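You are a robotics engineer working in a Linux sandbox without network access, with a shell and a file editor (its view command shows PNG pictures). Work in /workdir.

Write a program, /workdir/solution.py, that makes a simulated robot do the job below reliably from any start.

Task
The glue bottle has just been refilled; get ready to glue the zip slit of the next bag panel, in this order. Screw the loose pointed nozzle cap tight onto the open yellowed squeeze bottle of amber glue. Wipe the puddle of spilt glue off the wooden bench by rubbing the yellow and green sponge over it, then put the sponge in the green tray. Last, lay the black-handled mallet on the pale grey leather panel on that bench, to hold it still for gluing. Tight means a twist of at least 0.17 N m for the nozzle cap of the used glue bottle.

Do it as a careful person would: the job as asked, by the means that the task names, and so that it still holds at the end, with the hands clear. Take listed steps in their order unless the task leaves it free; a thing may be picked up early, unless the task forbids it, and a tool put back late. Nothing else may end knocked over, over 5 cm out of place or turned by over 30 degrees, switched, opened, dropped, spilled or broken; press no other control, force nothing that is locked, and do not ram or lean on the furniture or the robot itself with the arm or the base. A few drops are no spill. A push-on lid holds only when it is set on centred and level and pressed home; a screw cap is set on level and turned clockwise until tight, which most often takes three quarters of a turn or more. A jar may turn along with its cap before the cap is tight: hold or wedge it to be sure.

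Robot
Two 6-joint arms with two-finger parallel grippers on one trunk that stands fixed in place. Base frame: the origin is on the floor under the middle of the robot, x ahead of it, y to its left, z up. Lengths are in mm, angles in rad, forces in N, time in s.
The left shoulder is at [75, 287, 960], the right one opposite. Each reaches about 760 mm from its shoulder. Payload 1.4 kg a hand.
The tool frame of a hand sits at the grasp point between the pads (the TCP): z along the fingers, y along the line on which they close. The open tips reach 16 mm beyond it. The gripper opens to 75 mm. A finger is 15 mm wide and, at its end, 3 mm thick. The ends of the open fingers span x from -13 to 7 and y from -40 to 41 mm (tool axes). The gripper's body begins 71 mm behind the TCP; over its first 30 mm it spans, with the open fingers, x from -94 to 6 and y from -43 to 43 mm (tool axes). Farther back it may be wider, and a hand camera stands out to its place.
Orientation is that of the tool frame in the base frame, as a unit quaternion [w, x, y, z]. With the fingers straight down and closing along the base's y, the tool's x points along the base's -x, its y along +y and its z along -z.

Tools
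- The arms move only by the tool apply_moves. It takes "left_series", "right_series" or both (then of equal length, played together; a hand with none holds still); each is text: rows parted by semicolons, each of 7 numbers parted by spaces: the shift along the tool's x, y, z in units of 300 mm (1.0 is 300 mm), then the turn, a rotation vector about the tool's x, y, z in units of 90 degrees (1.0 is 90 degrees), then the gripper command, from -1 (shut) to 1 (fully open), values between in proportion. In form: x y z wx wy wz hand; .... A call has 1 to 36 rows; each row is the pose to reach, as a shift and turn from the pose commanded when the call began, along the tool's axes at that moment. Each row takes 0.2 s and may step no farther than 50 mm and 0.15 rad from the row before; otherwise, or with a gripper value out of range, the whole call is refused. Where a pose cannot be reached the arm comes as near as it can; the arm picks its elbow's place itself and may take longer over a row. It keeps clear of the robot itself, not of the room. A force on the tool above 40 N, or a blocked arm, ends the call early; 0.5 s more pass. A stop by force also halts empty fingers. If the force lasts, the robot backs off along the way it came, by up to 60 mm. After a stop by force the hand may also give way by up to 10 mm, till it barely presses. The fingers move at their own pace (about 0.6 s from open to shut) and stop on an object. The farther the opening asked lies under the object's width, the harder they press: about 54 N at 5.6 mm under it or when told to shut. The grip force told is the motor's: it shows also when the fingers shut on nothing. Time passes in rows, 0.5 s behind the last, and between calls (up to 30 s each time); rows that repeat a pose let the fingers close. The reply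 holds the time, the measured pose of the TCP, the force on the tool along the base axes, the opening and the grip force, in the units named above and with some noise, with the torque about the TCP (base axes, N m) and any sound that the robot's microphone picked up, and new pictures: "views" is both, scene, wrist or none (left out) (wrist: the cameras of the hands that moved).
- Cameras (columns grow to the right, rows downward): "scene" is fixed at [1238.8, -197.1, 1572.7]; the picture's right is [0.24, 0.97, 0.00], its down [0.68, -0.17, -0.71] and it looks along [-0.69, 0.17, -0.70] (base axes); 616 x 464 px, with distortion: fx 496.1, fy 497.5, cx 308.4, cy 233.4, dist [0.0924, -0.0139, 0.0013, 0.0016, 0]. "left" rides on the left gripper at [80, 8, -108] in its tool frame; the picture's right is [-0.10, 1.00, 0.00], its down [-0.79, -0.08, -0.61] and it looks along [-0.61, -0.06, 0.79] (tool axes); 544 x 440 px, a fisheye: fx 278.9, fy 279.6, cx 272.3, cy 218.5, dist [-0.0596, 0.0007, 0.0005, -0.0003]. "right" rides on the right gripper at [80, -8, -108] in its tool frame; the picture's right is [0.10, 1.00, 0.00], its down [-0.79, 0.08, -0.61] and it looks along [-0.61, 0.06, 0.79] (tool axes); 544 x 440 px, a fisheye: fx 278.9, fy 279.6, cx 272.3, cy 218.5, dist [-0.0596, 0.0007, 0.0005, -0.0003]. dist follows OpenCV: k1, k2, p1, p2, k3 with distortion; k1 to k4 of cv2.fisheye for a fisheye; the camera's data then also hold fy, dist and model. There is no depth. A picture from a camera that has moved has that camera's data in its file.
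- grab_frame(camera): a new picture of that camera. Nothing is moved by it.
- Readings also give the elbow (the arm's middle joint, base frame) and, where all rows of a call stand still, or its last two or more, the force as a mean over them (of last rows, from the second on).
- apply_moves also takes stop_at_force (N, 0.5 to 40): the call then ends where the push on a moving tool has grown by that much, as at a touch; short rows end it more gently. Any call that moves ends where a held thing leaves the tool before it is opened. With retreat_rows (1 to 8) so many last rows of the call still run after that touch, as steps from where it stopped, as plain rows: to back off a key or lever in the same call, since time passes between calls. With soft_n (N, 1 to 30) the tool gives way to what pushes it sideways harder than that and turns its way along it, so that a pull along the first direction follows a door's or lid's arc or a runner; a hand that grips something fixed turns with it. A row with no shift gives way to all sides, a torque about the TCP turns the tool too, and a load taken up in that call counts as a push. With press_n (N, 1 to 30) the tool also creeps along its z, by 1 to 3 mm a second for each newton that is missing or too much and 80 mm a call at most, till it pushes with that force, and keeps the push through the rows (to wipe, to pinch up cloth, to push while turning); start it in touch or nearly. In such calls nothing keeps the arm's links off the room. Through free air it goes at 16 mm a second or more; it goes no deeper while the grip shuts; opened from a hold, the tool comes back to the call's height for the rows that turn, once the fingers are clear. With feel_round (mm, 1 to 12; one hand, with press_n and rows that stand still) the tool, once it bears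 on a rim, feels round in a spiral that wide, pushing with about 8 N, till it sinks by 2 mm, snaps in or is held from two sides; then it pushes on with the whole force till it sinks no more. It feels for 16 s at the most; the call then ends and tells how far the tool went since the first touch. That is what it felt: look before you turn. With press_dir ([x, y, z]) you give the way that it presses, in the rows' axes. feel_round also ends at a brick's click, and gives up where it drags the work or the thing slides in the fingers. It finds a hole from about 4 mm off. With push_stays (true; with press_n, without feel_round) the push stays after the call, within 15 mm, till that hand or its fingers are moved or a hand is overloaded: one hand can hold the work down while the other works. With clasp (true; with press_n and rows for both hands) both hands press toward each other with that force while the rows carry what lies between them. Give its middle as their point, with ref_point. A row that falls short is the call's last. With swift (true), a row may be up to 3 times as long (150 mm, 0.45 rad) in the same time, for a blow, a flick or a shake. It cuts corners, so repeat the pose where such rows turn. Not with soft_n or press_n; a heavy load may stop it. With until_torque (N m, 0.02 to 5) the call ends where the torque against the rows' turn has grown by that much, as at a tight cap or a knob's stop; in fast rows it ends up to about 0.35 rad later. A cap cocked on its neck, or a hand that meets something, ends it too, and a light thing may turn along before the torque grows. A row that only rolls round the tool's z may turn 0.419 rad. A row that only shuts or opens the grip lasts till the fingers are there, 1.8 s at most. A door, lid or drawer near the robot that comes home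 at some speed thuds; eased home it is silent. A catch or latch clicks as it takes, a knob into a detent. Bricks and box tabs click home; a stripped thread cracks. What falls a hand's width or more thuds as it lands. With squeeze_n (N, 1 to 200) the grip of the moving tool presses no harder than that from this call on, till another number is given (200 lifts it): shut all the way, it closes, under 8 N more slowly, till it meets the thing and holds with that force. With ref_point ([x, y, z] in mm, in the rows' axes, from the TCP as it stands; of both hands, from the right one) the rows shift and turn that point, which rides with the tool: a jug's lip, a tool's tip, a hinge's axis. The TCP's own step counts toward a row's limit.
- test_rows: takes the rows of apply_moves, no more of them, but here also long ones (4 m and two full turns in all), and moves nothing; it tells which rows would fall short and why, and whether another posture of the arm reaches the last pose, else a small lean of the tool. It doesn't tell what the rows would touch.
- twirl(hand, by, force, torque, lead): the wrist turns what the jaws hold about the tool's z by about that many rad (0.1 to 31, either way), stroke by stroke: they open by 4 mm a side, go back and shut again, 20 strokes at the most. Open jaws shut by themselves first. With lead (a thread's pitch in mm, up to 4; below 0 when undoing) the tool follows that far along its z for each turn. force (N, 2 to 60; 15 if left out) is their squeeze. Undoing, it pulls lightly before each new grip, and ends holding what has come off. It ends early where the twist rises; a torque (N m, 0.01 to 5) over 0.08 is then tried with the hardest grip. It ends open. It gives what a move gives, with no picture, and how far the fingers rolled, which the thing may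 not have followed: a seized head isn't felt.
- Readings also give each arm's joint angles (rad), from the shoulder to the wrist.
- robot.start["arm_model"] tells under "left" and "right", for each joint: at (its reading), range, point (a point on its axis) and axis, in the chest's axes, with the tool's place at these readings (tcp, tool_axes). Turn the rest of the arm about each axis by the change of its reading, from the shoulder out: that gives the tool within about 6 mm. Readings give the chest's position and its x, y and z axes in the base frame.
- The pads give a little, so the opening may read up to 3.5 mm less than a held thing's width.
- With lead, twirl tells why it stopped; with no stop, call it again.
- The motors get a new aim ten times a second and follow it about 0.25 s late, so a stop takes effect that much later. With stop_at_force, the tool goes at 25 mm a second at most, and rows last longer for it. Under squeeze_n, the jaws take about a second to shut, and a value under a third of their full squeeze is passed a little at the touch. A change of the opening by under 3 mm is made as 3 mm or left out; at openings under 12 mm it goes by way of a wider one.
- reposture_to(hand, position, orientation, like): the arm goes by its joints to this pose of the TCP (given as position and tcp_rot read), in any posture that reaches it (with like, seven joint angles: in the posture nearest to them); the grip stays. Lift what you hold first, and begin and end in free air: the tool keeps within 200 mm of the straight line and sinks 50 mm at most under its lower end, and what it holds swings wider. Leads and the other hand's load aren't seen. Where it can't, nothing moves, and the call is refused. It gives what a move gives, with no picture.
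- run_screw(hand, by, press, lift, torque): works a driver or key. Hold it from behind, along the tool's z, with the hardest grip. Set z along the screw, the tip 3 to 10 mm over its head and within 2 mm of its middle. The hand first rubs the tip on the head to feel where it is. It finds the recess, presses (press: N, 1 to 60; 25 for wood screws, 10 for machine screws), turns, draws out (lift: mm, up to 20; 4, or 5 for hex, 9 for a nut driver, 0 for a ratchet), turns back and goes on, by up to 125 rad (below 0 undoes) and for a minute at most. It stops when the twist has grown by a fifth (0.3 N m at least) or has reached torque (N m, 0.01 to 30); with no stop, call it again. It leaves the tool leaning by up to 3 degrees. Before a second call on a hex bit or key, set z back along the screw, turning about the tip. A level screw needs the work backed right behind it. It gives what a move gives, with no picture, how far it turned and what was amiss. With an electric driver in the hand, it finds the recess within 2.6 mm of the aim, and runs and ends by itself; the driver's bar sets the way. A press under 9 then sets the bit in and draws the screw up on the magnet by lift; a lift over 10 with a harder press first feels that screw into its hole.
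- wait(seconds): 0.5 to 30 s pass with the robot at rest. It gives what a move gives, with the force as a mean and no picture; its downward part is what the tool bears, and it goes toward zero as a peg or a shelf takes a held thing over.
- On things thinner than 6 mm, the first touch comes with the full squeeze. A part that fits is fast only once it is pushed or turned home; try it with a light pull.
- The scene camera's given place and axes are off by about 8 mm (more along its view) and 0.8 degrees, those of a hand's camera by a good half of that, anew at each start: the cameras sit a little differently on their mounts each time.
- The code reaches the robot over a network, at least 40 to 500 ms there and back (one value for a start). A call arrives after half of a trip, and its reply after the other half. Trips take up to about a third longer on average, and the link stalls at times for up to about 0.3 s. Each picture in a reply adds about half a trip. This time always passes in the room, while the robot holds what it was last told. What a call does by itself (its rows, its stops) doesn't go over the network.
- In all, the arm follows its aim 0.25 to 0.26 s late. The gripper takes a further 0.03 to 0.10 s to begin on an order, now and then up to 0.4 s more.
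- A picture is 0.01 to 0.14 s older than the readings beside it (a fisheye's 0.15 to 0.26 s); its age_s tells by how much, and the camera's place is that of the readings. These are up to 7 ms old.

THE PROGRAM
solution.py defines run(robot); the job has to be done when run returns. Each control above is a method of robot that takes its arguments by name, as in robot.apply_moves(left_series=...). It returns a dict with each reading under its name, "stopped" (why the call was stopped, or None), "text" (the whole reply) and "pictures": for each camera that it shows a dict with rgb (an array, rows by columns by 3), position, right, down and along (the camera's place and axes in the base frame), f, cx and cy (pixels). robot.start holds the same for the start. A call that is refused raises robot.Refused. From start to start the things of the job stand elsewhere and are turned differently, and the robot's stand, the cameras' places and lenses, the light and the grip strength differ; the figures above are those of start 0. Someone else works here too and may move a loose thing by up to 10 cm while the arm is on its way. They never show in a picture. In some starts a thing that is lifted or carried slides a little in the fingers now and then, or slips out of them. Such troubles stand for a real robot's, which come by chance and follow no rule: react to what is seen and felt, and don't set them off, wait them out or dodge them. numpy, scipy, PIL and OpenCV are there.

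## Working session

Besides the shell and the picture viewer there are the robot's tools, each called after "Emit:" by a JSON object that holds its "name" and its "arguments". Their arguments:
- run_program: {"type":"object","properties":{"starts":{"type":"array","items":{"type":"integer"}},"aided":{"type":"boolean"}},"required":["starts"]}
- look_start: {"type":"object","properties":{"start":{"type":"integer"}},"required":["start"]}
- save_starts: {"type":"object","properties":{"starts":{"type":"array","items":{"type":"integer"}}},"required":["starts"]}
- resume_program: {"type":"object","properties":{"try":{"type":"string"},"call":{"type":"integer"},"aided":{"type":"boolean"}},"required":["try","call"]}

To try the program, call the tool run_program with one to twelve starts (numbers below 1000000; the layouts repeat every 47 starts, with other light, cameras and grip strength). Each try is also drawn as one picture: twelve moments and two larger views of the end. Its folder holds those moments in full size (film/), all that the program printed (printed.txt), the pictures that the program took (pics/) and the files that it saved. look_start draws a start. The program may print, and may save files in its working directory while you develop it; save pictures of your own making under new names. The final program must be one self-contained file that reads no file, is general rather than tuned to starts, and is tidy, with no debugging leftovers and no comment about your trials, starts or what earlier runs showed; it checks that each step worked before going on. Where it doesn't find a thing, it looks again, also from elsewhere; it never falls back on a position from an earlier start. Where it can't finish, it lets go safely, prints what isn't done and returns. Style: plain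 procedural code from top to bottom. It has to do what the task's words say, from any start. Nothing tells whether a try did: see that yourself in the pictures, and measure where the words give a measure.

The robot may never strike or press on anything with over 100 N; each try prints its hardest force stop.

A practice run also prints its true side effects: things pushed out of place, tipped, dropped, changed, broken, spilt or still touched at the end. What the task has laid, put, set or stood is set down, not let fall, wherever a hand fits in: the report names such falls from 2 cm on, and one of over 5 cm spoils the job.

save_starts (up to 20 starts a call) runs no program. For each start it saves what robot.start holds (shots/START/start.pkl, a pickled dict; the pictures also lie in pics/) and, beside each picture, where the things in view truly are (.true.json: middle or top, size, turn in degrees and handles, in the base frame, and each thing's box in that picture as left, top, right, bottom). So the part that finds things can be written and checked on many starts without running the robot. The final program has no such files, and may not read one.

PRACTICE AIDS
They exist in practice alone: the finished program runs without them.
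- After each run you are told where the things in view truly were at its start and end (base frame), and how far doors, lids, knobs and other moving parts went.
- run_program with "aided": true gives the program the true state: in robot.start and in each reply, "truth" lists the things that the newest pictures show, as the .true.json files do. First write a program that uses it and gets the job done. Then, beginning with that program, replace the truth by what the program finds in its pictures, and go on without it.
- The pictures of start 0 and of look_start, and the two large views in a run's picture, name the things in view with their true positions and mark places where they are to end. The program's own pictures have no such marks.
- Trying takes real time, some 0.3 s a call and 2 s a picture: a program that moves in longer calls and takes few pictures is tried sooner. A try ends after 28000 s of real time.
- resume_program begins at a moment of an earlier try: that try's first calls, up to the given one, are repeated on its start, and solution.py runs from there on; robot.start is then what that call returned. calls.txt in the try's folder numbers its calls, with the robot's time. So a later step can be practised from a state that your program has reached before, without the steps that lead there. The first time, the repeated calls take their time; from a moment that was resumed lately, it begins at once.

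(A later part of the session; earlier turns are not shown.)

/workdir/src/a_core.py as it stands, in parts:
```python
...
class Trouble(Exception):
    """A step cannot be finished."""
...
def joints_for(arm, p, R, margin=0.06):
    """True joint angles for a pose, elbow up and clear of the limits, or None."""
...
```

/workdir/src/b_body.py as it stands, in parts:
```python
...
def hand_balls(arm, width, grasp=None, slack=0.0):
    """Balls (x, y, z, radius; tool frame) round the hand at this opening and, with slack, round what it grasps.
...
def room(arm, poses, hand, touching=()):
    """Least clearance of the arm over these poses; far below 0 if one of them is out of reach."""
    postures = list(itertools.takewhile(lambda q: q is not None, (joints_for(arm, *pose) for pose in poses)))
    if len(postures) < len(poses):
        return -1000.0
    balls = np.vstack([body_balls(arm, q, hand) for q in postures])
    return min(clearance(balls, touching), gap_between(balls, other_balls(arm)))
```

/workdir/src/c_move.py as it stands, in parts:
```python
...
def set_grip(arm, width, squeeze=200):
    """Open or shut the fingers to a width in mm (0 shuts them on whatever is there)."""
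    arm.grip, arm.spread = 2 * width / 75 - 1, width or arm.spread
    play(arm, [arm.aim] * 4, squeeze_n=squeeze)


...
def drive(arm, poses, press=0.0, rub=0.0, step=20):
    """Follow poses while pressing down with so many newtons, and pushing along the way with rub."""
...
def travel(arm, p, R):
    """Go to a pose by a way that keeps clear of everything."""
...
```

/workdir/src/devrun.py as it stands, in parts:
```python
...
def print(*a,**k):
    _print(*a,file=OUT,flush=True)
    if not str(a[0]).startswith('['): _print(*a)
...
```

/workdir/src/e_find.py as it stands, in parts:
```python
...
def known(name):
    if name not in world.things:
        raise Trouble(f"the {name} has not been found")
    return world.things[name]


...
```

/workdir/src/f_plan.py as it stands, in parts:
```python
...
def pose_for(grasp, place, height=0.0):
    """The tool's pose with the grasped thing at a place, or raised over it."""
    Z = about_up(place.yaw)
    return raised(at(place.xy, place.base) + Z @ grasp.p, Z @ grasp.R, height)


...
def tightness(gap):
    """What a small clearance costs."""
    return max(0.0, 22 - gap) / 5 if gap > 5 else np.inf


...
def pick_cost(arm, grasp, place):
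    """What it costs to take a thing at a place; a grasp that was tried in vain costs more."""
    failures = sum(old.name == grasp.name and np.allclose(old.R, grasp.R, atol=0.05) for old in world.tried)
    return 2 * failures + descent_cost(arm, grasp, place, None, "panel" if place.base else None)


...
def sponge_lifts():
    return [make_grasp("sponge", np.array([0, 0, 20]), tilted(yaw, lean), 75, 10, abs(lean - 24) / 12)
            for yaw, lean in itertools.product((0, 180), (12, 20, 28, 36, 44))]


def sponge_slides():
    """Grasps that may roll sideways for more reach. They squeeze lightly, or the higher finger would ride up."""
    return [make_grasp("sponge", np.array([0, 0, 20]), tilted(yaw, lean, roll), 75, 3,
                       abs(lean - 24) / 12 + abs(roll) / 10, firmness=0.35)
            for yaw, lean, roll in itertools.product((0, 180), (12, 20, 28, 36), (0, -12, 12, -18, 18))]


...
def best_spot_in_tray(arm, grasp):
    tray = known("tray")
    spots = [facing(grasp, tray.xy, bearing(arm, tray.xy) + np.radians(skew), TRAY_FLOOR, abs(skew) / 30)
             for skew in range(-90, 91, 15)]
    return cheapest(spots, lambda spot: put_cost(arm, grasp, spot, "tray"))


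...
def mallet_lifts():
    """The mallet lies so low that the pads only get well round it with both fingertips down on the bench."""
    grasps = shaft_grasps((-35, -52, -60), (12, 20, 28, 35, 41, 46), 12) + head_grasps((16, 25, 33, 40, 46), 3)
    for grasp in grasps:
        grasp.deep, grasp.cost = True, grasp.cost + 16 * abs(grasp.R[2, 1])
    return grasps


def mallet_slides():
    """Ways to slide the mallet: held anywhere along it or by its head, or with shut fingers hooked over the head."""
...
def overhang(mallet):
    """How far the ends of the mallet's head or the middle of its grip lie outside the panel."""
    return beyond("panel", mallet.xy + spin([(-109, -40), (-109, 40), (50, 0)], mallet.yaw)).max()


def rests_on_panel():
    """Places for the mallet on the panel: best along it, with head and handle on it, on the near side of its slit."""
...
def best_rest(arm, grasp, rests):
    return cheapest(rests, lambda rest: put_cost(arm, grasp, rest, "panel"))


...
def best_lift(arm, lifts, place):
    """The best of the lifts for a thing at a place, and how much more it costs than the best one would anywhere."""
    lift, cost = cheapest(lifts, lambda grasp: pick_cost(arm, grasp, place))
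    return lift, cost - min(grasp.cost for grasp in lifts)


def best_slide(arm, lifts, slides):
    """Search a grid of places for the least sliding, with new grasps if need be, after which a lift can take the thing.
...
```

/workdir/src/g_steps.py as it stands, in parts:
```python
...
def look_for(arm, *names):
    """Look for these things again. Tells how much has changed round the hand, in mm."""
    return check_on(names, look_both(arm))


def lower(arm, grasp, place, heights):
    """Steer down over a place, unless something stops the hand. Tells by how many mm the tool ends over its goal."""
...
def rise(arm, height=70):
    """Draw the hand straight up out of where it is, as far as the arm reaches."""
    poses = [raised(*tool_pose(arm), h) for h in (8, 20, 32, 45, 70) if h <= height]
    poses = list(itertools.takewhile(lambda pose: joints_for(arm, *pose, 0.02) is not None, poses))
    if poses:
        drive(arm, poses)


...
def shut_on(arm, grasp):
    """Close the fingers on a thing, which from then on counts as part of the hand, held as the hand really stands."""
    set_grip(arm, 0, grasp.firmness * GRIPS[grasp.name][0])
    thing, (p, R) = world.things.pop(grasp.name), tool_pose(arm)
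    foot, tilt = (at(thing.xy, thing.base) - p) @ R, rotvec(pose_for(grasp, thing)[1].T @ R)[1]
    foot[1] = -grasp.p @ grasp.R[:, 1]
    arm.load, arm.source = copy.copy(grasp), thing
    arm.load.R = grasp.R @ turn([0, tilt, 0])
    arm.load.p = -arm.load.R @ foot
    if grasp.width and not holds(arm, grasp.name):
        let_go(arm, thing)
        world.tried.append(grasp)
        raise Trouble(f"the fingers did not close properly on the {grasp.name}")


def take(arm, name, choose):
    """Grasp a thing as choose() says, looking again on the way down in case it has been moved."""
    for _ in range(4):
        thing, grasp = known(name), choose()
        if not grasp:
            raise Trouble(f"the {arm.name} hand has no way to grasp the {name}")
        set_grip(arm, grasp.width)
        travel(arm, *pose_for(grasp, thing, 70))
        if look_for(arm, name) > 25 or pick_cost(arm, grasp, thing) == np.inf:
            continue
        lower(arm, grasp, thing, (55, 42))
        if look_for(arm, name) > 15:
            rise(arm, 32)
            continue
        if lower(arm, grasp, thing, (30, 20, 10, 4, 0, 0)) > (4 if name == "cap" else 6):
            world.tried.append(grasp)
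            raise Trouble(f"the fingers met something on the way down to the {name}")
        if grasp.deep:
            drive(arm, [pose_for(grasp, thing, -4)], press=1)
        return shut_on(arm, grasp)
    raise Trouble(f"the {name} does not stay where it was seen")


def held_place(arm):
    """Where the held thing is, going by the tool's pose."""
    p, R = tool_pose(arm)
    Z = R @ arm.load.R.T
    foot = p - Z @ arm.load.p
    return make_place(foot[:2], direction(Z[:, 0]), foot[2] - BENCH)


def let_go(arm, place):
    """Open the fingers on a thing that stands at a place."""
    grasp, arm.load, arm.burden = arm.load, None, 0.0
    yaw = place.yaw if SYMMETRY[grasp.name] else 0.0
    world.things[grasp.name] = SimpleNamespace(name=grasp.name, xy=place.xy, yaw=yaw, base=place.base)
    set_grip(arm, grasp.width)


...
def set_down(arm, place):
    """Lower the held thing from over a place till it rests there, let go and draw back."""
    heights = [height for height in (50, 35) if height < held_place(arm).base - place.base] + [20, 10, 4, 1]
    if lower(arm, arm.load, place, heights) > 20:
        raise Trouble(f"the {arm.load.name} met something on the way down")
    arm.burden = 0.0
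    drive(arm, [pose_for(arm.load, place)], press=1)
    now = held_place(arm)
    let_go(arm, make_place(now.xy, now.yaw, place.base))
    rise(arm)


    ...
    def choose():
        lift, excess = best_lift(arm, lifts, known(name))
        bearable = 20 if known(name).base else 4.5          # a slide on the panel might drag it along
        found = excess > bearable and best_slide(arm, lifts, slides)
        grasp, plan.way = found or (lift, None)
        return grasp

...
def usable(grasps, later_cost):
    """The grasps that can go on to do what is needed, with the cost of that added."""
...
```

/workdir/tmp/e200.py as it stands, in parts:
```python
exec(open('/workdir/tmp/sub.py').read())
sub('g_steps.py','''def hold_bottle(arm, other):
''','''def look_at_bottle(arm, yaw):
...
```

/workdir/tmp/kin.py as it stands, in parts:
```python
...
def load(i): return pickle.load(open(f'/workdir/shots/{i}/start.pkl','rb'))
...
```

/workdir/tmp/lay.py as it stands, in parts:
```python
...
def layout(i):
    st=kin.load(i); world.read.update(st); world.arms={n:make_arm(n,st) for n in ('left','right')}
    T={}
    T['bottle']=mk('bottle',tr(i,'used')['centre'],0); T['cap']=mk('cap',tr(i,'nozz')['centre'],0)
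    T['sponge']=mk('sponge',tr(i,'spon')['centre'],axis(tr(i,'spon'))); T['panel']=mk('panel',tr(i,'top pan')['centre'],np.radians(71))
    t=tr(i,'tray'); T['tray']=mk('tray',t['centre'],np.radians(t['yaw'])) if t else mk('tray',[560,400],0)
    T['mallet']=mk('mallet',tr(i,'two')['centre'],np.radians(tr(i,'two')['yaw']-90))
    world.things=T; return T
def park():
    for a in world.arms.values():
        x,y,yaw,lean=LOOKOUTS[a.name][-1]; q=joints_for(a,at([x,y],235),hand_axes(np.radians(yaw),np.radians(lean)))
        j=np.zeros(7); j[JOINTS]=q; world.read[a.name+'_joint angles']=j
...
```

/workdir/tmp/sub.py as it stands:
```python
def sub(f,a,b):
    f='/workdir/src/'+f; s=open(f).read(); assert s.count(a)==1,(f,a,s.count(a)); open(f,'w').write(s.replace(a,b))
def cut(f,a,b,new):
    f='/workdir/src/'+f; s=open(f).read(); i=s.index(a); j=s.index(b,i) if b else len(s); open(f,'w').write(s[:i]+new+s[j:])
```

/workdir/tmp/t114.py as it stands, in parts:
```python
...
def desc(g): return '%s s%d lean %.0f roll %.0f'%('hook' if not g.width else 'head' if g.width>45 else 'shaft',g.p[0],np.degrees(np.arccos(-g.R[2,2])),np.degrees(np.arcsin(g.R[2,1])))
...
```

Emit:
{"name": "resume_program", "arguments": {"try": "058_start1001", "call": 283}}

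```text
start 1001: the program ran to its end; ended at 558 s after 25 calls; force stops 0; side effects: none; picture: runs/059_start1001/film.png
truly, at the start (base frame, mm): used glue bottle middle [456.0, -46.0, 819.0], turned 175.0 degrees; sponge middle [418.0, 196.0, 776.0]; tray for finished tags top [575.0, 428.0, 763.0], turned 50.0 degrees; two-faced mallet middle [618.0, -212.0, 772.0], turned -129.0 degrees; top panel of the left pile middle [650.0, 64.0, 763.0], its own corners [[611.0, 179.0, 764.0], [549.0, -3.0, 762.0], [674.0, -46.0, 763.0], [736.0, 136.0, 762.0]], 100% lying open; nozzle cap of the used glue bottle middle [440.0, -260.0, 793.0], turned -90.0 degrees
truly, at the end (base frame, mm): used glue bottle middle [444.0, -69.0, 819.0], turned 168.0 degrees; sponge middle [574.0, 425.0, 780.0]; tray for finished tags top [575.0, 428.0, 763.0], turned 50.0 degrees; two-faced mallet middle [618.0, -212.0, 772.0], turned -129.0 degrees; top panel of the left pile middle [650.0, 64.0, 763.0], its own corners [[611.0, 179.0, 764.0], [549.0, -3.0, 762.0], [674.0, -46.0, 763.0], [736.0, 136.0, 762.0]], 100% lying open; blunt bone folder middle [770.0, -529.0, 763.0], turned -78.0 degrees; tray for finished tags middle [575.0, 428.0, 772.0], turned 50.0 degrees; nozzle cap of the used glue bottle middle [444.0, -69.0, 898.0], turned -151.0 degrees; crepe rubber block middle [690.0, -670.0, 769.0], turned -70.0 degrees; pencil middle [730.0, 460.0, 764.0], turned -80.0 degrees
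truly, parts that move: drying fan speed dial turns from 0 (shut) to 120 (open) degrees: 0 at the start, 0 to 0 on the way, 0 at the end
in 10 [-35  10  15] q2 0.49>0.97 [655.0, -302.3, 837.1] [9.6, -2.2, 0.7]  
out 10 [30 -8 -5] q2 0.97>0.57 [686.0, -309.4, 846.6] [-14.7, 3.2, 1.8]  
in 10 [-30   8   5] q2 0.57>0.98 [651.8, -301.5, 834.0] [10.9, -2.5, -1.3]  
out 5 [30 -8 -5] q2 0.98>0.58 [689.0, -308.6, 855.4] [-16.0, 2.9, -0.4]  
in 5 [-30   8   5] q2 0.58>0.97 [653.5, -301.4, 837.2] [12.1, -2.9, 0.4]  
out 3 [30 -8 -5] q2 0.97>0.55 [688.0, -308.6, 854.5] [-15.0, 3.5, 0.7]  
in 3 [-30   8   5] q2 0.55>0.96 [649.0, -300.9, 826.7] [14.1, -2.5, -2.1]  
out 2 [30 -8 -5] q2 0.96>0.53 [687.7, -308.4, 854.6] [-15.4, 3.3, 0.2]  
in 2 [-30   8   5] q2 0.53>0.95 [649.8, -301.3, 834.2] [12.5, -2.7, -1.6]  
out 10 [30 -8 -5] q2 0.95>0.52 [688.5, -308.9, 858.8] [-14.9, 2.7, 0.0]  
down 10 [  0   0 -18] q2 0.52>0.57 [681.3, -307.8, 816.0] [9.9, -3.1, -1.0]  
up 10 [ 0  0 18] q2 0.57>0.53 [683.6, -308.5, 845.8] [-4.7, 0.4, -0.3]  
in 10 [-30   8   5] q2 0.53>0.95 [654.9, -301.8, 844.1] [14.6, -3.2, -1.8]  
out 10 [30 -8 -5] q2 0.95>0.55 [684.0, -308.0, 851.9] [-15.1, 2.5, -0.4]  
down 5 [  0   0 -18] q2 0.55>0.58 [681.1, -308.6, 815.5] [10.5, -2.2, 0.1]  
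up 5 [ 0  0 18] q2 0.58>0.54 [682.8, -309.3, 843.5] [-10.6, 2.1, -0.7]  
in 10 [-30   8   5] q2 0.54>0.96 [653.1, -301.9, 842.1] [10.0, -2.3, -1.1]  
out 10 [30 -8 -5] q2 0.96>0.56 [682.6, -308.5, 850.4] [-14.2, 3.0, -0.1]  
down 3 [  0   0 -18] q2 0.56>0.60 [680.7, -307.8, 819.1] [8.5, -0.5, 0.4]  
up 3 [ 0  0 18] q2 0.60>0.55 [684.5, -308.8, 850.0] [1.5, -0.6, -1.1]  
in 10 [-30   8   5] q2 0.55>0.97 [652.4, -301.6, 842.3] [10.8, -2.8, -1.1]  
out 10 [30 -8 -5] q2 0.97>0.56 [682.0, -308.3, 850.9] [-14.7, 2.8, -0.3]  
down 2 [  0   0 -18] q2 0.56>0.60 [679.8, -308.1, 821.1] [7.0, -1.0, 0.0]  
up 2 [ 0  0 18] q2 0.60>0.56 [683.3, -308.1, 849.6] [-8.9, 2.3, 0.6]  
in 10 [-30   8   5] q2 0.56>0.96 [653.1, -301.7, 844.7] [11.0, -2.8, -0.1]
```

```bash
cd /workdir && cat > tmp/t204.py <<'EOF'
import glob,re,sys
for f in sorted(sum([glob.glob('/workdir/runs/%s*/out.txt'%a) for a in sys.argv[1:]],[])):
    L=open(f).read().split('\n'); run=f.split('/')[3]
    for i,l in enumerate(L):
        m=re.search(r'shut_on right G\(mallet p\[([^\]]*)\] z\[([^\]]*)\].*op([\d.]+)',l)
        if not m: continue
        p=[float(x) for x in m[1].split()]; z=[float(x) for x in m[2].split()]
        ev=[]; lifted=False
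        for k in L[i+1:]:
            if 'let_go' in k or 'take_stock' in k: break
            if 'check_hold' in k: lifted=True; ev.append('op'+re.search(r'op([\d.]+)',k)[1])
            if 'trying again' in k or 'giving up' in k: ev.append(k[:70]); lifted=True; break
            if 'lower right' in k: ev.append('low '+re.search(r'-> ([-\d.]+)',k)[1])
        if lifted: print(run,'HEAD ' if abs(p[1])>15 else 'shaft',p,z,m[3],ev)
EOF
python tmp/t204.py 04 05 | cut -c1-200
```

```text
044_start299 shaft [-60.0, 0.0, 20.0] [0.66, 0.0, -0.75] 13.5 ['op13.5', 'op13.5', 'low 4.21']
044_start315 shaft [-24.0, -2.0, 24.0] [-0.57, 0.2, -0.79] 13.3 ['op13.3', 'op13.3', 'low 5.32']
044_start318 shaft [-60.0, 0.0, 20.0] [0.57, 0.0, -0.82] 13.4 ['op13.4', 'op13.6', 'low -1.27']
044_start319 shaft [-40.0, -2.0, 24.0] [-0.66, 0.18, -0.73] 13.1 ['op13.1', 'op13.1', 'low 2.28']
044_start340 shaft [-72.0, 2.0, 24.0] [0.66, -0.18, -0.73] 13.0 ['op13.0', 'op13.0', 'low 3.02']
044_start343 HEAD  [-109.0, 32.0, 19.0] [0.0, -0.72, -0.69] 30.4 ['op30.4', 'op30.4', 'low 2.23']
045_start323 shaft [-44.0, -0.0, 20.0] [-0.57, 0.0, -0.82] 13.6 ['op13.6', 'op13.6', 'low 1.96']
045_start324 shaft [-60.0, 0.0, 20.0] [0.57, 0.0, -0.82] 13.5 ['op13.5', 'op13.5', 'low 4.36']
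045_start325 HEAD  [-109.0, 32.0, 19.0] [0.0, -0.72, -0.69] 30.6 ['op30.6', 'op30.6', 'low 4.34']
045_start326 shaft [-60.0, 0.0, 20.0] [0.57, 0.0, -0.82] 13.4 ['op13.4', 'op13.4', 'low 3.40']
045_start327 shaft [-60.0, 0.0, 20.0] [0.57, 0.0, -0.82] 13.7 ['op13.7', 'op13.7', 'low 2.01']
045_start390 HEAD  [-109.0, 32.0, 19.0] [0.0, -0.72, -0.69] 30.6 ['op30.6', 'op30.6', 'low 0.54']
046_start297 HEAD  [-109.0, 31.0, 20.0] [0.0, -0.54, -0.84] 30.4 ['op30.4', 'op30.4', 'op30.4', 'low 0.57']
046_start299 shaft [-60.0, 0.0, 20.0] [0.66, 0.0, -0.75] 13.5 ['op13.5', 'the mallet cannot be brought to the panel; trying again']
046_start299 shaft [-60.0, 0.0, 20.0] [0.66, 0.0, -0.75] 13.5 ['op13.5', 'op13.5', 'low 5.23']
046_start307 HEAD  [-111.0, 34.0, 25.0] [0.2, -0.54, -0.81] 30.2 ['op30.2', 'op30.2', 'op30.2', 'low 2.69']
046_start315 shaft [-24.0, -2.0, 24.0] [-0.57, 0.2, -0.79] 12.9 ['op12.9', 'op12.9', 'op12.9', 'low 5.23']
046_start323 shaft [-44.0, -0.0, 20.0] [-0.57, 0.0, -0.82] 13.6 ['op13.6', 'the mallet cannot be brought to the panel; trying again']
046_start323 shaft [-44.0, -0.0, 20.0] [-0.57, 0.0, -0.82] 13.4 ['op13.4', 'op13.4', 'low -0.12']
046_start325 HEAD  [-109.0, 32.0, 19.0] [0.0, -0.72, -0.69] 30.6 ['op30.6', 'op30.6', 'op30.6', 'low 1.12']
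047_start471 shaft [-60.0, 0.0, 20.0] [0.57, 0.0, -0.82] 13.6 ['op13.6', 'op13.6', 'low 0.02']
047_start472 HEAD  [-111.0, 38.0, 24.0] [0.17, -0.72, -0.67] 30.1 ['op30.1', 'op30.1', 'low 0.05']
047_start473 shaft [-61.0, 0.0, 19.0] [0.72, 0.0, -0.69] 13.5 ['op13.5', 'op13.5', 'low 0.95']
047_start475 HEAD  [-109.0, 31.0, 20.0] [0.0, -0.64, -0.77] 30.5 ['op30.5', 'op30.5', 'low -0.51']
047_start476 HEAD  [-109.0, 32.0, 19.0] [0.0, -0.72, -0.69] 30.4 ['op30.4', 'op30.4', 'low 7.72']
048_start477 HEAD  [-109.0, 31.0, 20.0] [0.0, -0.54, -0.84] 30.4 ['op30.4', 'op30.4', 'low -0.17']
048_start478 shaft [-41.0, -2.0, 24.0] [-0.57, 0.2, -0.79] 13.0 ['op13.0', 'op13.0', 'low 2.03']
048_start479 shaft [-69.0, 0.0, 19.0] [0.72, 0.0, -0.69] 13.4 ['op13.4', 'op13.4', 'low -2.00']
048_start480 HEAD  [-111.0, 34.0, 25.0] [0.2, -0.54, -0.81] 30.2 ['op30.2', 'op30.2', 'low -0.91']
048_start482 shaft [-60.0, 0.0, 20.0] [0.66, 0.0, -0.75] 13.3 ['op13.3', 'op13.3', 'low 4.02']
048_start521 HEAD  [-109.0, 31.0, 20.0] [0.0, -0.64, -0.77] 30.4 ['op30.4', 'op30.4', 'low 2.05']
049_start483 shaft [-24.0, -2.0, 24.0] [-0.57, 0.2, -0.79] 13.1 ['op13.0', 'op13.0', 'low 5.21']
049_start490 shaft [-61.0, 0.0, 19.0] [0.72, 0.0, -0.69] 13.3 ['op13.3', 'op13.3', 'low 0.13']
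049_start491 shaft [-61.0, 0.0, 19.0] [0.72, 0.0, -0.69] 13.5 ['op13.5', 'op13.5', 'low 4.62']
049_start492 shaft [-23.0, -2.0, 24.0] [-0.66, 0.18, -0.73] 13.0 ['op13.0', 'op13.0', 'low 3.68']
051_start470 HEAD  [-107.0, 38.0, 24.0] [-0.17, -0.72, -0.67] 30.4 ['op30.4', 'op30.1', 'low 1.26']
051_start486 shaft [-59.0, 0.0, 20.0] [0.47, 0.0, -0.88] 13.5 ['op13.5', 'op13.5', 'low 2.72']
051_start488 HEAD  [-109.0, 31.0, 20.0] [0.0, -0.64, -0.77] 30.7 ['op30.7', 'op30.7', 'low 1.44']
051_start498 shaft [-64.0, 2.0, 24.0] [0.66, -0.18, -0.73] 13.1 ['the right arm stopped: stopped in row 8 (right hand): the held thing l']
051_start498 shaft [-72.0, 2.0, 24.0] [0.66, -0.18, -0.73] 13.1 ['op13.1', 'the right arm stopped: stopped in row 26 (right hand): the held thing ']
051_start499 shaft [-69.0, 0.0, 19.0] [0.72, 0.0, -0.69] 13.5 ['op13.5', 'op13.5', 'low 5.90']
051_start662 HEAD  [-109.0, 31.0, 20.0] [0.0, -0.64, -0.77] 30.5 ['op30.5', 'op30.5', 'low -0.03']
052_start307 HEAD  [-111.0, 34.0, 25.0] [0.2, -0.54, -0.81] 30.2 ['op30.2', 'op30.2', 'low 2.50']
052_start313 shaft [-24.0, -2.0, 24.0] [-0.57, 0.2, -0.79] 12.9 ['the right arm stopped: stopped in row 10 (right hand): the held thing ']
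052_start313 shaft [-24.0, -2.0, 24.0] [-0.57, 0.2, -0.79] 12.9 ['op12.9', 'op12.9', 'low 3.63']
052_start316 shaft [-69.0, 0.0, 19.0] [0.72, 0.0, -0.69] 13.4 ['op13.4', 'op13.4', 'low 0.59']
052_start319 shaft [-40.0, -2.0, 24.0] [-0.66, 0.18, -0.73] 13.3 ['op13.3', 'op13.3', 'low 8.23']
052_start472 HEAD  [-111.0, 38.0, 24.0] [0.17, -0.72, -0.67] 30.1 ['op30.1', 'op30.1', 'low -0.01']
052_start498 shaft [-66.0, 2.0, 23.0] [0.72, -0.17, -0.67] 13.4 ['op13.4', 'op13.4', 'low 3.77']
053_start707 HEAD  [-109.0, 32.0, 19.0] [0.0, -0.72, -0.69] 30.4 ['op30.4', 'op30.4', 'low 4.27']
053_start711 HEAD  [-109.0, 32.0, 19.0] [0.0, -0.72, -0.69] 30.6 ['op30.6', 'op30.4', 'low 5.52']
053_start715 HEAD  [-109.0, 32.0, 19.0] [0.0, -0.72, -0.69] 30.5 ['op30.5', 'op30.5', 'low 2.98']
053_start718 shaft [-61.0, 0.0, 19.0] [0.72, 0.0, -0.69] 13.6 ['op13.3', 'op13.3', 'low 5.05']
053_start727 HEAD  [-109.0, 31.0, 20.0] [0.0, -0.64, -0.77] 30.5 ['op30.5', 'op30.5', 'low 6.44']
053_start733 HEAD  [-109.0, 31.0, 20.0] [0.0, -0.54, -0.84] 30.5 ['op30.5', 'op30.5', 'low 2.95']
054_start713 shaft [-61.0, 0.0, 19.0] [0.72, 0.0, -0.69] 13.5 ['op13.5', 'op13.5', 'low 5.50']
054_start714 shaft [-69.0, 0.0, 19.0] [0.72, 0.0, -0.69] 13.7 ['op13.7', 'op13.7', 'low 4.56']
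054_start728 HEAD  [-109.0, 32.0, 19.0] [0.0, -0.72, -0.69] 30.5 ['op30.5', 'op30.5', 'low 1.70']
054_start731 shaft [-61.0, 0.0, 19.0] [0.72, 0.0, -0.69] 13.6 ['op13.6', 'op13.6', 'low 1.39']
054_start732 HEAD  [-109.0, 32.0, 19.0] [0.0, -0.72, -0.69] 30.5 ['the right arm stopped: stopped in row 8 (right hand): the held thing l']
054_start732 HEAD  [-109.0, 32.0, 19.0] [0.0, -0.72, -0.69] 30.5 ['op30.5', 'op30.5', 'low 5.31']
054_start745 shaft [-69.0, 0.0, 19.0] [0.72, 0.0, -0.69] 13.4 ['op13.4', 'op13.4', 'low 10.42']
055_start705 HEAD  [-109.0, 32.0, 19.0] [0.0, -0.72, -0.69] 30.4 ['op30.4', 'op30.4', 'low 0.38']
055_start719 HEAD  [-109.0, 32.0, 19.0] [0.0, -0.72, -0.69] 30.6 ['op30.6', 'op30.6', 'low 1.22']
055_start734 shaft [-69.0, 0.0, 19.0] [0.72, 0.0, -0.69] 13.5 ['op13.5', 'op13.2', 'the right arm stopped: stopped in row 4 (right hand): the held thing l']
055_start734 HEAD  [-109.0, 32.0, 19.0] [0.0, -0.72, -0.69] 30.4 ['the right arm stopped: stopped in row 8 (right hand): the held thing l']
055_start734 HEAD  [-109.0, 32.0, 19.0] [0.0, -0.72, -0.69] 30.4 ['op30.4', 'op30.4', 'low 4.00']
055_start736 shaft [-61.0, 0.0, 19.0] [0.72, 0.0, -0.69] 13.6 ['op13.6', 'op13.6', 'low 3.96']
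055_start738 shaft [-61.0, 0.0, 19.0] [0.72, 0.0, -0.69] 13.4 ['op13.4', 'op13.4', 'low 1.03']
055_start742 shaft [-69.0, 0.0, 19.0] [0.72, 0.0, -0.69] 13.4 ['op13.4', 'op13.4', 'low 6.54']
056_start734 shaft [-69.0, 0.0, 19.0] [0.72, 0.0, -0.69] 13.5 ['op13.5', 'op13.5', 'low 2.11']
056_start752 HEAD  [-109.0, 32.0, 19.0] [0.0, -0.72, -0.69] 30.4 ['op30.4', 'op30.4', 'low 5.96']
056_start779 HEAD  [-109.0, 32.0, 19.0] [0.0, -0.72, -0.69] 30.8 ['op30.4', 'op30.4', 'low 2.50']
056_start783 shaft [-69.0, 0.0, 19.0] [0.72, 0.0, -0.69] 13.7 ['op13.3', 'op13.3', 'low 7.39']
056_start785 shaft [-61.0, 0.0, 19.0] [0.72, 0.0, -0.69] 13.6 ['op13.6', 'op13.6', 'low 4.59']
056_start792 shaft [-69.0, 0.0, 19.0] [0.72, 0.0, -0.69] 13.5 ['op13.4', 'op13.4', 'low 4.55']
058_start1001 HEAD  [-109.0, 32.0, 19.0] [0.0, -0.72, -0.69] 30.8 ['op30.4', 'op30.4', 'low 31.17', 'the mallet met something on the way down; trying again']
058_start801 HEAD  [-109.0, 32.0, 19.0] [0.0, -0.72, -0.69] 30.6 ['op30.6', 'op30.4', 'low 7.95']
058_start802 shaft [-61.0, 0.0, 19.0] [0.72, 0.0, -0.69] 13.4 ['op13.4', 'op13.4', 'the panel is not where it was; trying again']
058_start802 shaft [-61.0, 0.0, 19.0] [0.72, 0.0, -0.69] 13.4 ['op13.4', 'op13.4', 'the panel is not where it was; trying again']
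058_start802 shaft [-61.0, 0.0, 19.0] [0.72, 0.0, -0.69] 13.4 ['op13.4', 'op13.4', 'the panel is not where it was; trying again']
058_start802 shaft [-61.0, 0.0, 19.0] [0.72, 0.0, -0.69] 13.4 ['op13.4', 'op13.4', 'the panel is not where it was; trying again']
058_start802 shaft [-61.0, 0.0, 19.0] [0.72, 0.0, -0.69] 13.4 ['op13.4', 'op13.4', 'the panel is not where it was; giving up']
058_start803 HEAD  [-109.0, 31.0, 20.0] [0.0, -0.64, -0.77] 30.5 ['op30.5', 'op30.5', 'low 3.69']
058_start804 HEAD  [-109.0, 31.0, 20.0] [0.0, -0.64, -0.77] 30.7 ['op30.4', 'op30.4', 'low 4.29']
058_start805 HEAD  [-109.0, 32.0, 19.0] [0.0, -0.72, -0.69] 30.4 ['op30.4', 'op30.4', 'low 6.14']
```

```bash
cd /workdir && cat > solution.py <<'EOF'
import numpy as np
from scipy.spatial.transform import Rotation
def run(robot):
    r=robot.start
    w,x,y,z=r['right_tcp_rot']; R=Rotation.from_quat([x,y,z,w]).as_matrix()
    def mv(d,n,g=-1):
        nonlocal r
        t=R.T@np.array(d,float)/300
        rows=[np.r_[t*k/n,0,0,0,g] for k in list(range(1,n+1))+[n]]
        r=robot.apply_moves(right_series='; '.join(' '.join('%.5f'%v for v in row) for row in rows),views='scene')
        print(np.round(d),r['right_position'],r['right_wrist_force'],r['right_torque'],r['right_opening'],(r['stopped'] or '')[:30],[(t['centre'],t.get('tilt')) for t in r.get('truth',[]) if t['name'].startswith('two')])
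    mv([0,0,0],1)
    for k in range(7): mv([0,0,-10],2)
    mv([0,0,0],4,0.44)
    mv([0,0,70],4,0.44)
EOF
```

```text
(no output)
```

Emit:
{"name": "resume_program", "arguments": {"try": "058_start1001", "call": 393, "aided": true}}

```text
start 1001: the program ran to its end; ended at 732 s after 10 calls; force stops 5, the hardest at 40 N; side effects: none; picture: runs/060_start1001/film.png
truly, at the start (base frame, mm): used glue bottle middle [456.0, -46.0, 819.0], turned 175.0 degrees; sponge middle [418.0, 196.0, 776.0]; tray for finished tags top [575.0, 428.0, 763.0], turned 50.0 degrees; two-faced mallet middle [618.0, -212.0, 772.0], turned -129.0 degrees; top panel of the left pile middle [650.0, 64.0, 763.0], its own corners [[611.0, 179.0, 764.0], [549.0, -3.0, 762.0], [674.0, -46.0, 763.0], [736.0, 136.0, 762.0]], 100% lying open; nozzle cap of the used glue bottle middle [440.0, -260.0, 793.0], turned -90.0 degrees
truly, at the end (base frame, mm): used glue bottle middle [444.0, -69.0, 819.0], turned 168.0 degrees; sponge middle [574.0, 425.0, 780.0]; tray for finished tags top [575.0, 428.0, 763.0], turned 50.0 degrees; two-faced mallet middle [665.0, 116.0, 773.0], turned 161.0 degrees; top panel of the left pile middle [661.0, 62.0, 761.0], its own corners [[606.0, 170.0, 762.0], [570.0, -19.0, 761.0], [700.0, -43.0, 761.0], [736.0, 145.0, 761.0]], 100% lying open; nozzle cap of the used glue bottle middle [444.0, -69.0, 898.0], turned -151.0 degrees; tray for finished tags middle [575.0, 428.0, 772.0], turned 50.0 degrees; pad of work tickets middle [780.0, 285.0, 763.0], turned -84.0 degrees; pencil middle [730.0, 460.0, 764.0], turned -80.0 degrees
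[0 0 0] [567.4, 26.9, 823.4] [-5.0, -4.7, -1.7] [-0.05, 0.14, 0.02] 30.4  [([637.0, 107.0, 791.0], 12)]
[  0   0 -10] [568.9, 27.4, 813.3] [-1.4, -0.3, -2.6] [-0.1, 0.16, 0.0] 30.4  [([639.0, 108.0, 781.0], 12)]
[  0   0 -10] [572.2, 29.8, 809.0] [-3.8, -2.2, -1.2] [-0.01, 0.12, 0.02] 30.4  [([643.0, 110.0, 779.0], 11)]
[  0   0 -10] [575.8, 32.5, 803.9] [-7.1, -5.0, 1.1] [0.06, 0.07, 0.13] 30.4  [([647.0, 113.0, 777.0], 10)]
[  0   0 -10] [578.9, 35.0, 799.4] [-4.3, -2.8, 0.8] [0.1, 0.05, 0.09] 30.4  [([651.0, 115.0, 775.0], 9)]
[  0   0 -10] [582.7, 34.9, 797.5] [-5.7, -4.4, 1.9] [-0.07, 0.02, 0.04] 30.4  [([656.0, 115.0, 774.0], 8)]
[  0   0 -10] [587.6, 35.8, 795.5] [-3.8, -1.9, 3.0] [-0.21, -0.03, 0.0] 30.4  [([662.0, 115.0, 774.0], 6)]
[  0   0 -10] [591.5, 36.9, 792.9] [-5.7, -4.2, 4.2] [-0.26, -0.05, -0.02] 30.4  [([667.0, 116.0, 773.0], 4)]
[0 0 0] [593.2, 39.6, 793.3] [-1.2, 0.1, 4.0] [-0.14, 0.1, -0.05] 54.5  [([665.0, 116.0, 773.0], 2)]
[ 0  0 70] [580.4, 29.4, 828.6] [0.6, 0.8, -2.1] [-0.03, -0.04, -0.05] 54.5  [([665.0, 116.0, 773.0], 2)]
```

```bash
cd /workdir && grep -l "best_slide" tmp/t*.py | tail -5; ls shots | wc -l; ls shots | head -70 | tr '\n' ' '; f=$(grep -l "best_slide" tmp/t*.py | sort -V | tail -1); echo $f; cat $f
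```

```text
tmp/t113.py
tmp/t114.py
tmp/t122.py
tmp/t41.py
tmp/t71.py
60
0 1 10 11 12 13 14 15 16 17 18 19 2 20 21 22 23 24 25 26 27 28 29 3 30 31 32 33 34 35 36 37 38 39 4 40 41 42 43 44 45 46 47 48 49 5 50 51 52 53 54 55 56 57 58 59 6 7 8 9 tmp/t122.py
exec(open('/workdir/tmp/t114.py').read().split("if __name__")[0])
def plan(arm,L,m):
    for k in range(5):
        g,ex=best_lift(arm,L,m); r=ex>4.5 and best_slide(arm,L,mallet_slides())
        if not r: return g
        m.xy,m.yaw=r[1][-1].xy,r[1][-1].yaw
out={}
for i in range(int(sys.argv[1]),47,2):
    T=layout(i); T['cap'].xy=T['bottle'].xy; T['cap'].base=106; T.pop('sponge'); park(); arm=world.arms['right']; m=T['mallet']
    rests=rests_on_panel(); L=usable(mallet_lifts(),lambda g:best_rest(arm,g,rests)[1]); g=plan(arm,L,m)
    out[i]=(g,m.xy,m.yaw)
pickle.dump(out,open('/workdir/tmp/mplans%s.pkl'%sys.argv[1],'wb'))
```

```bash
cd /workdir && cat tmp/t114.py; cat tmp/t113.py | head -60
```

```text
exec(open('/workdir/tmp/lay.py').read())
def desc(g): return '%s s%d lean %.0f roll %.0f'%('hook' if not g.width else 'head' if g.width>45 else 'shaft',g.p[0],np.degrees(np.arccos(-g.R[2,2])),np.degrees(np.arcsin(g.R[2,1])))
def clutter(i):
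    C={}
    for k in (i,i+47):
        if k>59: break
        for c in ('scene','left','right'):
            for t in kin.truth(k,c):
                if 'centre' in t and not any(t['name'].startswith(n) for n in ('used','nozzle cap of the used','spon','tray','top pan','two')) and 700<t['centre'][2]<900: C[t['name']]=t
    return C
def sim(arm,L,m,C=None):
    s=''
    for k in range(5):
        g,ex=best_lift(arm,L,m); r=ex>(20 if m.base else 4.5) and best_slide(arm,L,mallet_slides())
        if not r: return s+(' LIFT %s ex %.1f'%(desc(g),ex) if g else ' FAIL')
        d=r[1][-1].xy-m.xy; s+=' slide %s by %s %.0f;'%(desc(r[0]),d.round(),np.degrees(r[1][-1].yaw-m.yaw))
        if C:
            F=np.vstack([footprint('mallet',p) for p in r[1][1:]]); n=min(C,key=lambda n:cdist([C[n]['centre'][:2]],F).min()); dd=cdist([C[n]['centre'][:2]],F).min()
            if dd<130: s+=' (%s %.0f)'%(n,dd)
        m.xy,m.yaw=r[1][-1].xy,r[1][-1].yaw
    return s+' DITHER'
if __name__=='__main__':
  for i in range(int(sys.argv[1]),47,2):
    T=layout(i); T['cap'].xy=T['bottle'].xy; T['cap'].base=106; T.pop('sponge'); park(); arm=world.arms['right']; m=T['mallet']
    rests=rests_on_panel(); L=usable(mallet_lifts(),lambda g:best_rest(arm,g,rests)[1]); t=time.time()
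    print(i,len(L),sim(arm,L,m,clutter(i)),'%.1fs'%(time.time()-t),flush=True)
exec(open('/workdir/tmp/lay.py').read())
def desc(g): return '%s s%d lean %.0f roll %.0f'%('head' if g.width>45 else 'shaft',g.p[0],np.degrees(np.arccos(-g.R[2,2])),np.degrees(np.arcsin(g.R[2,1])))
for i in range(int(sys.argv[1]),47,2):
    T=layout(i); T['cap'].xy=T['bottle'].xy; T['cap'].base=106; T.pop('sponge'); park(); arm=world.arms['right']; m=T['mallet']
    rests=rests_on_panel(); A=mallet_lifts()
    for g in A: g.rest=best_rest(arm,g,rests)[1]
    out=[]
    for G in (A,[copy.copy(g) for g in A if abs(g.R[2,1])<0.05]):
        try: L=usable(G,lambda g:g.rest)
        except Trouble: out.append('no rest'); continue
        g,c=cheapest(L,lambda g:pick_cost(arm,g,m))
        s=''
        if c>L[0].cost+5:
            r=best_slide(arm,L,mallet_slides()); s=' SLIDE %s n%d'%(desc(r[0]),len(r[1])) if r else ' NO SLIDE'
        out.append('best %.1f '%L[0].cost+('%s c%.1f rest %.1f'%(desc(g),c,g.rest) if g else '-')+s)
        if not s and abs(g.R[2,1])<0.05: break
    print(i,T['panel'].xy,'%.0f'%np.degrees(m.yaw),' || '.join(out),flush=True)
```

```bash
cd /workdir && cat > tmp/e205.py <<'EOF'
exec(open('/workdir/tmp/sub.py').read())
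cut('g_steps.py','def take(arm, name, choose):','def held_place(arm):','''def reach_for(arm, grasp):
    """Bring the open fingers round a thing, looking again on the way down. Tells False if it has been moved."""
    name, thing = grasp.name, known(grasp.name)
    set_grip(arm, grasp.width)
    travel(arm, *pose_for(grasp, thing, 70))
    if look_for(arm, name) > 25 or pick_cost(arm, grasp, thing) == np.inf:
        return False
    lower(arm, grasp, thing, (55, 42))
    if look_for(arm, name) > 15:
        rise(arm, 32)
        return False
    if lower(arm, grasp, thing, (30, 20, 10, 4, 0, 0)) > (4 if name == "cap" else 6):
        raise Trouble(f"the fingers met something on the way down to the {name}")
    if grasp.deep:
        drive(arm, [pose_for(grasp, thing, -4)], press=1)
    return True


def take(arm, name, choose):
    """Grasp a thing as choose() says. A grasp that goes wrong is noted, so that another is preferred next time."""
    for _ in range(4):
        grasp = choose()
        if not grasp:
            raise Trouble(f"the {arm.name} hand has no way to grasp the {name}")
        try:
            if reach_for(arm, grasp):
                return shut_on(arm, grasp)
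        except Trouble:
            world.tried.append(grasp)
            raise
    raise Trouble(f"the {name} does not stay where it was seen")


''')
sub('g_steps.py','''        let_go(arm, thing)
        world.tried.append(grasp)
''','''        let_go(arm, thing)
''')
sub('g_steps.py','''    if lower(arm, arm.load, place, heights) > 20:
        raise Trouble(f"the {arm.load.name} met something on the way down")
    arm.burden = 0.0
    drive(arm, [pose_for(arm.load, place)], press=1)
    now = held_place(arm)
''','''    lower(arm, arm.load, place, heights)
    arm.burden = 0.0
    drive(arm, [pose_for(arm.load, place)], press=1)           # this also levels a load that hangs askew
    now = held_place(arm)
    if now.base > place.base + 20:
        raise Trouble(f"the {arm.load.name} met something on the way down")
''')
EOF
python tmp/e205.py; cat tmp/lay.py; cat > tmp/t206.py <<'EOF'
exec(open('/workdir/tmp/t114.py').read().split("if __name__")[0])
mode=sys.argv[2]
def descent_cost(arm, grasp, place, load, onto):
    q = joints_for(arm, *pose_for(grasp, place, 20))
    if q is None: return np.inf
    poses = [pose_for(grasp, place, height) for height in (70, 45, 20, 0)]
    gap = room(arm, poses, hand_balls(arm, grasp.width, load), (grasp.name, "bench", onto))
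    return tightness(gap) + (8 * max(0.0, 0.7 - q[2]) if mode=='old' else 120*max(0.0,0.75-q[2])**2)
def q2(arm,g,pl): return joints_for(arm,*pose_for(g,pl,20))[2]
def sim(arm,L,m,slides):
    s=''
    for k in range(5):
        g,ex=best_lift(arm,L,m); r=ex>4.5 and best_slide(arm,L,slides)
        if not r: return s+(' LIFT %s ex %.1f q%.2f'%(desc(g),ex,q2(arm,g,m)) if g else ' FAIL'),g
        d=r[1][-1].xy-m.xy; s+=' slide %s q%.2f by %s %.0f;'%(desc(r[0]),q2(arm,r[0],m),d.round(),np.degrees(r[1][-1].yaw-m.yaw))
        m.xy,m.yaw=r[1][-1].xy,r[1][-1].yaw
    return s+' DITHER',None
for i in range(0,47):
    T=layout(i); T['cap'].xy=T['bottle'].xy; T['cap'].base=106; park(); t=time.time()
    if sys.argv[1]=='m':
        T.pop('sponge'); arm=world.arms['right']; m=T['mallet']
        rests=rests_on_panel(); L=usable(mallet_lifts(),lambda g:best_rest(arm,g,rests)[1])
        s,g=sim(arm,L,m,mallet_slides()); r=g and best_rest(arm,g,rests)[0]
        print(i,s,'put q%.2f oh %.0f'%(q2(arm,g,r),overhang(r)) if r else '',flush=True)
    else:
        arm=world.arms['left']; L=usable(sponge_lifts(),lambda g:best_spot_in_tray(arm,g)[1])
        s,g=sim(arm,L,T['sponge'],sponge_slides()); T.pop('sponge'); r=g and best_spot_in_tray(arm,g)[0]
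        print(i,s,'put q%.2f'%q2(arm,g,r) if r else '',flush=True)
EOF
(python tmp/t206.py m old > tmp/m_old.txt; python tmp/t206.py s old > tmp/s_old.txt) & (python tmp/t206.py m new > tmp/m_new.txt; python tmp/t206.py s new > tmp/s_new.txt); wait; diff tmp/m_old.txt tmp/m_new.txt | grep -v "^[0-9-]" | cut -c1-200
```

```text
exec(open('/workdir/tmp/off.py').read())
import time
sys.path.insert(0,'/workdir/tmp'); import kin
def tr(i,n):
    for k in (i,i+47):
        if k>59: break
        for c in ('scene','left','right'):
            for t in kin.truth(k,c):
                if t['name'].startswith(n) and 'centre' in t: return t
def axis(t):
    c=np.array(t['corners'])[:,:2]; return direction(max([c[1]-c[0],c[2]-c[1]],key=np.linalg.norm))
def mk(n,xy,yaw): return SimpleNamespace(name=n,xy=np.array(xy[:2],float),yaw=yaw,base=0.0)
def layout(i):
    st=kin.load(i); world.read.update(st); world.arms={n:make_arm(n,st) for n in ('left','right')}
    T={}
    T['bottle']=mk('bottle',tr(i,'used')['centre'],0); T['cap']=mk('cap',tr(i,'nozz')['centre'],0)
    T['sponge']=mk('sponge',tr(i,'spon')['centre'],axis(tr(i,'spon'))); T['panel']=mk('panel',tr(i,'top pan')['centre'],np.radians(71))
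    t=tr(i,'tray'); T['tray']=mk('tray',t['centre'],np.radians(t['yaw'])) if t else mk('tray',[560,400],0)
    T['mallet']=mk('mallet',tr(i,'two')['centre'],np.radians(tr(i,'two')['yaw']-90))
    world.things=T; return T
def park():
    for a in world.arms.values():
        x,y,yaw,lean=LOOKOUTS[a.name][-1]; q=joints_for(a,at([x,y],235),hand_axes(np.radians(yaw),np.radians(lean)))
        j=np.zeros(7); j[JOINTS]=q; world.read[a.name+'_joint angles']=j
world.weight=(MAP_XY[...,0]>330)*1.0
< 2  slide head s-111 lean 41 roll 14 q0.68 by [-40.   0.] 40; LIFT head s-109 lean 46 roll -0 ex 0.1 q1.03 put q0.76 oh -18
> 2  slide hook s-98 lean 46 roll 0 q0.73 by [-120. -120.] 0; LIFT head s-109 lean 46 roll -0 ex 0.1 q1.51 put q0.76 oh -18
< 5  LIFT head s-109 lean 33 roll 0 ex 0.9 q1.15 put q0.70 oh -22
> 5  LIFT head s-109 lean 40 roll -0 ex 0.7 q1.38 put q0.97 oh -22
< 7  LIFT head s-109 lean 33 roll 0 ex 0.9 q1.04 put q0.69 oh -22
> 7  LIFT head s-109 lean 40 roll -0 ex 0.7 q1.05 put q0.97 oh -22
< 15  LIFT head s-109 lean 33 roll 0 ex 2.2 q0.82 put q1.02 oh -22
< 16  LIFT shaft s-58 lean 28 roll 0 ex 0.2 q1.41 put q0.68 oh -18
> 15  LIFT head s-109 lean 33 roll 0 ex 1.8 q0.82 put q1.02 oh -22
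> 16  LIFT shaft s-59 lean 35 roll 0 ex 0.3 q1.44 put q0.89 oh -22
< 18  LIFT head s-109 lean 33 roll 0 ex 0.0 q1.32 put q0.70 oh -22
< 19  LIFT shaft s-58 lean 28 roll 0 ex 0.3 q1.07 put q0.68 oh -18
> 18  LIFT head s-109 lean 40 roll -0 ex 0.0 q1.50 put q0.97 oh -22
> 19  LIFT shaft s-59 lean 35 roll 0 ex 0.3 q1.32 put q0.89 oh -22
< 21  LIFT shaft s-69 lean 46 roll 0 ex 2.6 q1.03 put q0.60 oh -10
< 22  slide shaft s18 lean 38 roll 0 q0.97 by [-160.    0.] -60; LIFT head s-109 lean 33 roll 0 ex 0.4 q0.73 put q0.70 oh -22
< 23  slide head s-109 lean 28 roll 0 q0.98 by [0. 0.] 20; LIFT shaft s-69 lean 46 roll 0 ex 3.6 q1.53 put q0.60 oh -10
< 24  LIFT shaft s-58 lean 28 roll 0 ex 0.2 q1.32 put q0.68 oh -18
< 25  LIFT shaft s-69 lean 46 roll 0 ex 2.2 q0.69 put q0.65 oh -21
< 26  slide shaft s-49 lean 12 roll 0 q1.12 by [40.  0.] 0; LIFT shaft s-69 lean 46 roll 0 ex 2.6 q0.98 put q0.60 oh -10
> 21  LIFT shaft s-69 lean 46 roll 0 ex 3.1 q1.03 put q0.72 oh -9
> 22  slide shaft s18 lean 38 roll 0 q0.97 by [-160.    0.] -60; LIFT head s-109 lean 40 roll -0 ex 0.2 q0.78 put q0.97 oh -22
> 23  slide head s-109 lean 28 roll 0 q0.98 by [ -40. -160.] 20; LIFT head s-109 lean 40 roll -0 ex 0.7 q0.98 put q0.70 oh -23
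> 24  LIFT shaft s-59 lean 35 roll 0 ex 0.3 q1.53 put q0.89 oh -22
> 25  LIFT shaft s-69 lean 46 roll 0 ex 2.5 q0.69 put q0.78 oh -11
> 26  slide shaft s-49 lean 12 roll 0 q1.12 by [40.  0.] 0; LIFT shaft s-69 lean 46 roll 0 ex 3.1 q0.98 put q0.72 oh -9
< 29  slide hook s-98 lean 46 roll 0 q0.70 by [-40.   0.] 0; LIFT shaft s-69 lean 46 roll 0 ex 2.6 q0.85 put q0.60 oh -10
> 29  slide hook s-100 lean 52 roll 0 q1.00 by [-40.   0.] 0; LIFT shaft s-69 lean 46 roll 0 ex 3.1 q0.85 put q0.72 oh -9
< 31  slide shaft s-39 lean 18 roll -14 q0.70 by [  0. -40.] 40; LIFT shaft s-61 lean 46 roll 0 ex 1.8 q0.88 put q0.69 oh -11
< 32  LIFT shaft s-69 lean 46 roll 0 ex 2.9 q1.24 put q0.60 oh -10
> 31  slide head s-109 lean 28 roll 0 q0.71 by [  0. -40.] 40; LIFT shaft s-61 lean 46 roll 0 ex 1.8 q0.88 put q0.69 oh -11
> 32  LIFT shaft s-69 lean 46 roll 0 ex 3.4 q1.24 put q0.72 oh -9
< 38  slide shaft s-36 lean 38 roll 0 q0.49 by [-120.  -80.] 60; LIFT shaft s-61 lean 46 roll 0 ex 1.8 q1.22 put q0.69 oh -11
> 38  slide shaft s56 lean 26 roll 0 q0.97 by [-120.  120.] 80; LIFT shaft s-61 lean 46 roll 0 ex 1.8 q1.04 put q0.69 oh -11
< 40  slide head s-109 lean 39 roll -0 q0.94 by [-120. -160.] 20; LIFT head s-109 lean 40 roll -0 ex 2.3 q1.24 put q0.72 oh -20
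> 40  slide head s-109 lean 39 roll -0 q0.94 by [-40. -40.] 20; slide shaft s-69 lean 26 roll 0 q0.96 by [  0. -40.] 40; LIFT head s-109 lean 46 roll -0 ex 0.1 q1.46 put q0.76 oh -18
```

```bash
cd /workdir && sed -i 's/120\*max(0.0,0.75-q\[2\])\*\*2/np.interp(q[2], (0.38, 0.62, 0.7), (10, 0.7, 0))/' tmp/t206.py; grep -h "q0\.[345]\|^14 " tmp/m_old.txt; echo; grep -h "q0\.[345]" tmp/s_old.txt; python tmp/t206.py m new > tmp/m_new.txt & python tmp/t206.py s new > tmp/s_new.txt; wait; for k in m s; do diff tmp/${k}_old.txt tmp/${k}_new.txt | grep -v "^[0-9-]" | cut -c1-200; echo; done
```

```text
14  slide shaft s-36 lean 38 roll 0 q0.80 by [-40.   0.] 0; LIFT head s-109 lean 46 roll -0 ex 0.1 q1.00 put q0.78 oh -22
38  slide shaft s-36 lean 38 roll 0 q0.49 by [-120.  -80.] 60; LIFT shaft s-61 lean 46 roll 0 ex 1.8 q1.22 put q0.69 oh -11

< 16  LIFT shaft s-58 lean 28 roll 0 ex 0.2 q1.41 put q0.68 oh -18
> 16  LIFT shaft s-58 lean 28 roll 0 ex 0.3 q1.41 put q0.68 oh -18
< 19  LIFT shaft s-58 lean 28 roll 0 ex 0.3 q1.07 put q0.68 oh -18
> 19  LIFT shaft s-59 lean 35 roll 0 ex 0.3 q1.32 put q0.89 oh -22
< 21  LIFT shaft s-69 lean 46 roll 0 ex 2.6 q1.03 put q0.60 oh -10
< 22  slide shaft s18 lean 38 roll 0 q0.97 by [-160.    0.] -60; LIFT head s-109 lean 33 roll 0 ex 0.4 q0.73 put q0.70 oh -22
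< 23  slide head s-109 lean 28 roll 0 q0.98 by [0. 0.] 20; LIFT shaft s-69 lean 46 roll 0 ex 3.6 q1.53 put q0.60 oh -10
< 24  LIFT shaft s-58 lean 28 roll 0 ex 0.2 q1.32 put q0.68 oh -18
> 21  LIFT shaft s-69 lean 46 roll 0 ex 3.0 q1.03 put q0.72 oh -9
> 22  slide shaft s18 lean 38 roll 0 q0.97 by [-160.    0.] -60; LIFT head s-109 lean 33 roll 0 ex 0.3 q0.73 put q0.70 oh -22
> 23  slide head s-109 lean 28 roll 0 q0.98 by [ -40. -160.] 20; LIFT head s-109 lean 40 roll -0 ex 0.3 q0.98 put q0.70 oh -23
> 24  LIFT shaft s-58 lean 28 roll 0 ex 0.3 q1.32 put q0.68 oh -18
< 26  slide shaft s-49 lean 12 roll 0 q1.12 by [40.  0.] 0; LIFT shaft s-69 lean 46 roll 0 ex 2.6 q0.98 put q0.60 oh -10
> 26  slide shaft s-49 lean 12 roll 0 q1.12 by [40.  0.] 0; LIFT shaft s-69 lean 46 roll 0 ex 3.0 q0.98 put q0.72 oh -9
< 29  slide hook s-98 lean 46 roll 0 q0.70 by [-40.   0.] 0; LIFT shaft s-69 lean 46 roll 0 ex 2.6 q0.85 put q0.60 oh -10
> 29  slide hook s-98 lean 46 roll 0 q0.70 by [-40.   0.] 0; LIFT shaft s-69 lean 46 roll 0 ex 3.0 q0.85 put q0.72 oh -9
< 32  LIFT shaft s-69 lean 46 roll 0 ex 2.9 q1.24 put q0.60 oh -10
> 32  LIFT shaft s-69 lean 46 roll 0 ex 3.3 q1.24 put q0.72 oh -9
< 38  slide shaft s-36 lean 38 roll 0 q0.49 by [-120.  -80.] 60; LIFT shaft s-61 lean 46 roll 0 ex 1.8 q1.22 put q0.69 oh -11
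> 38  slide shaft s56 lean 26 roll 0 q0.97 by [-120.  120.] 80; LIFT shaft s-61 lean 46 roll 0 ex 1.8 q1.04 put q0.69 oh -11
```

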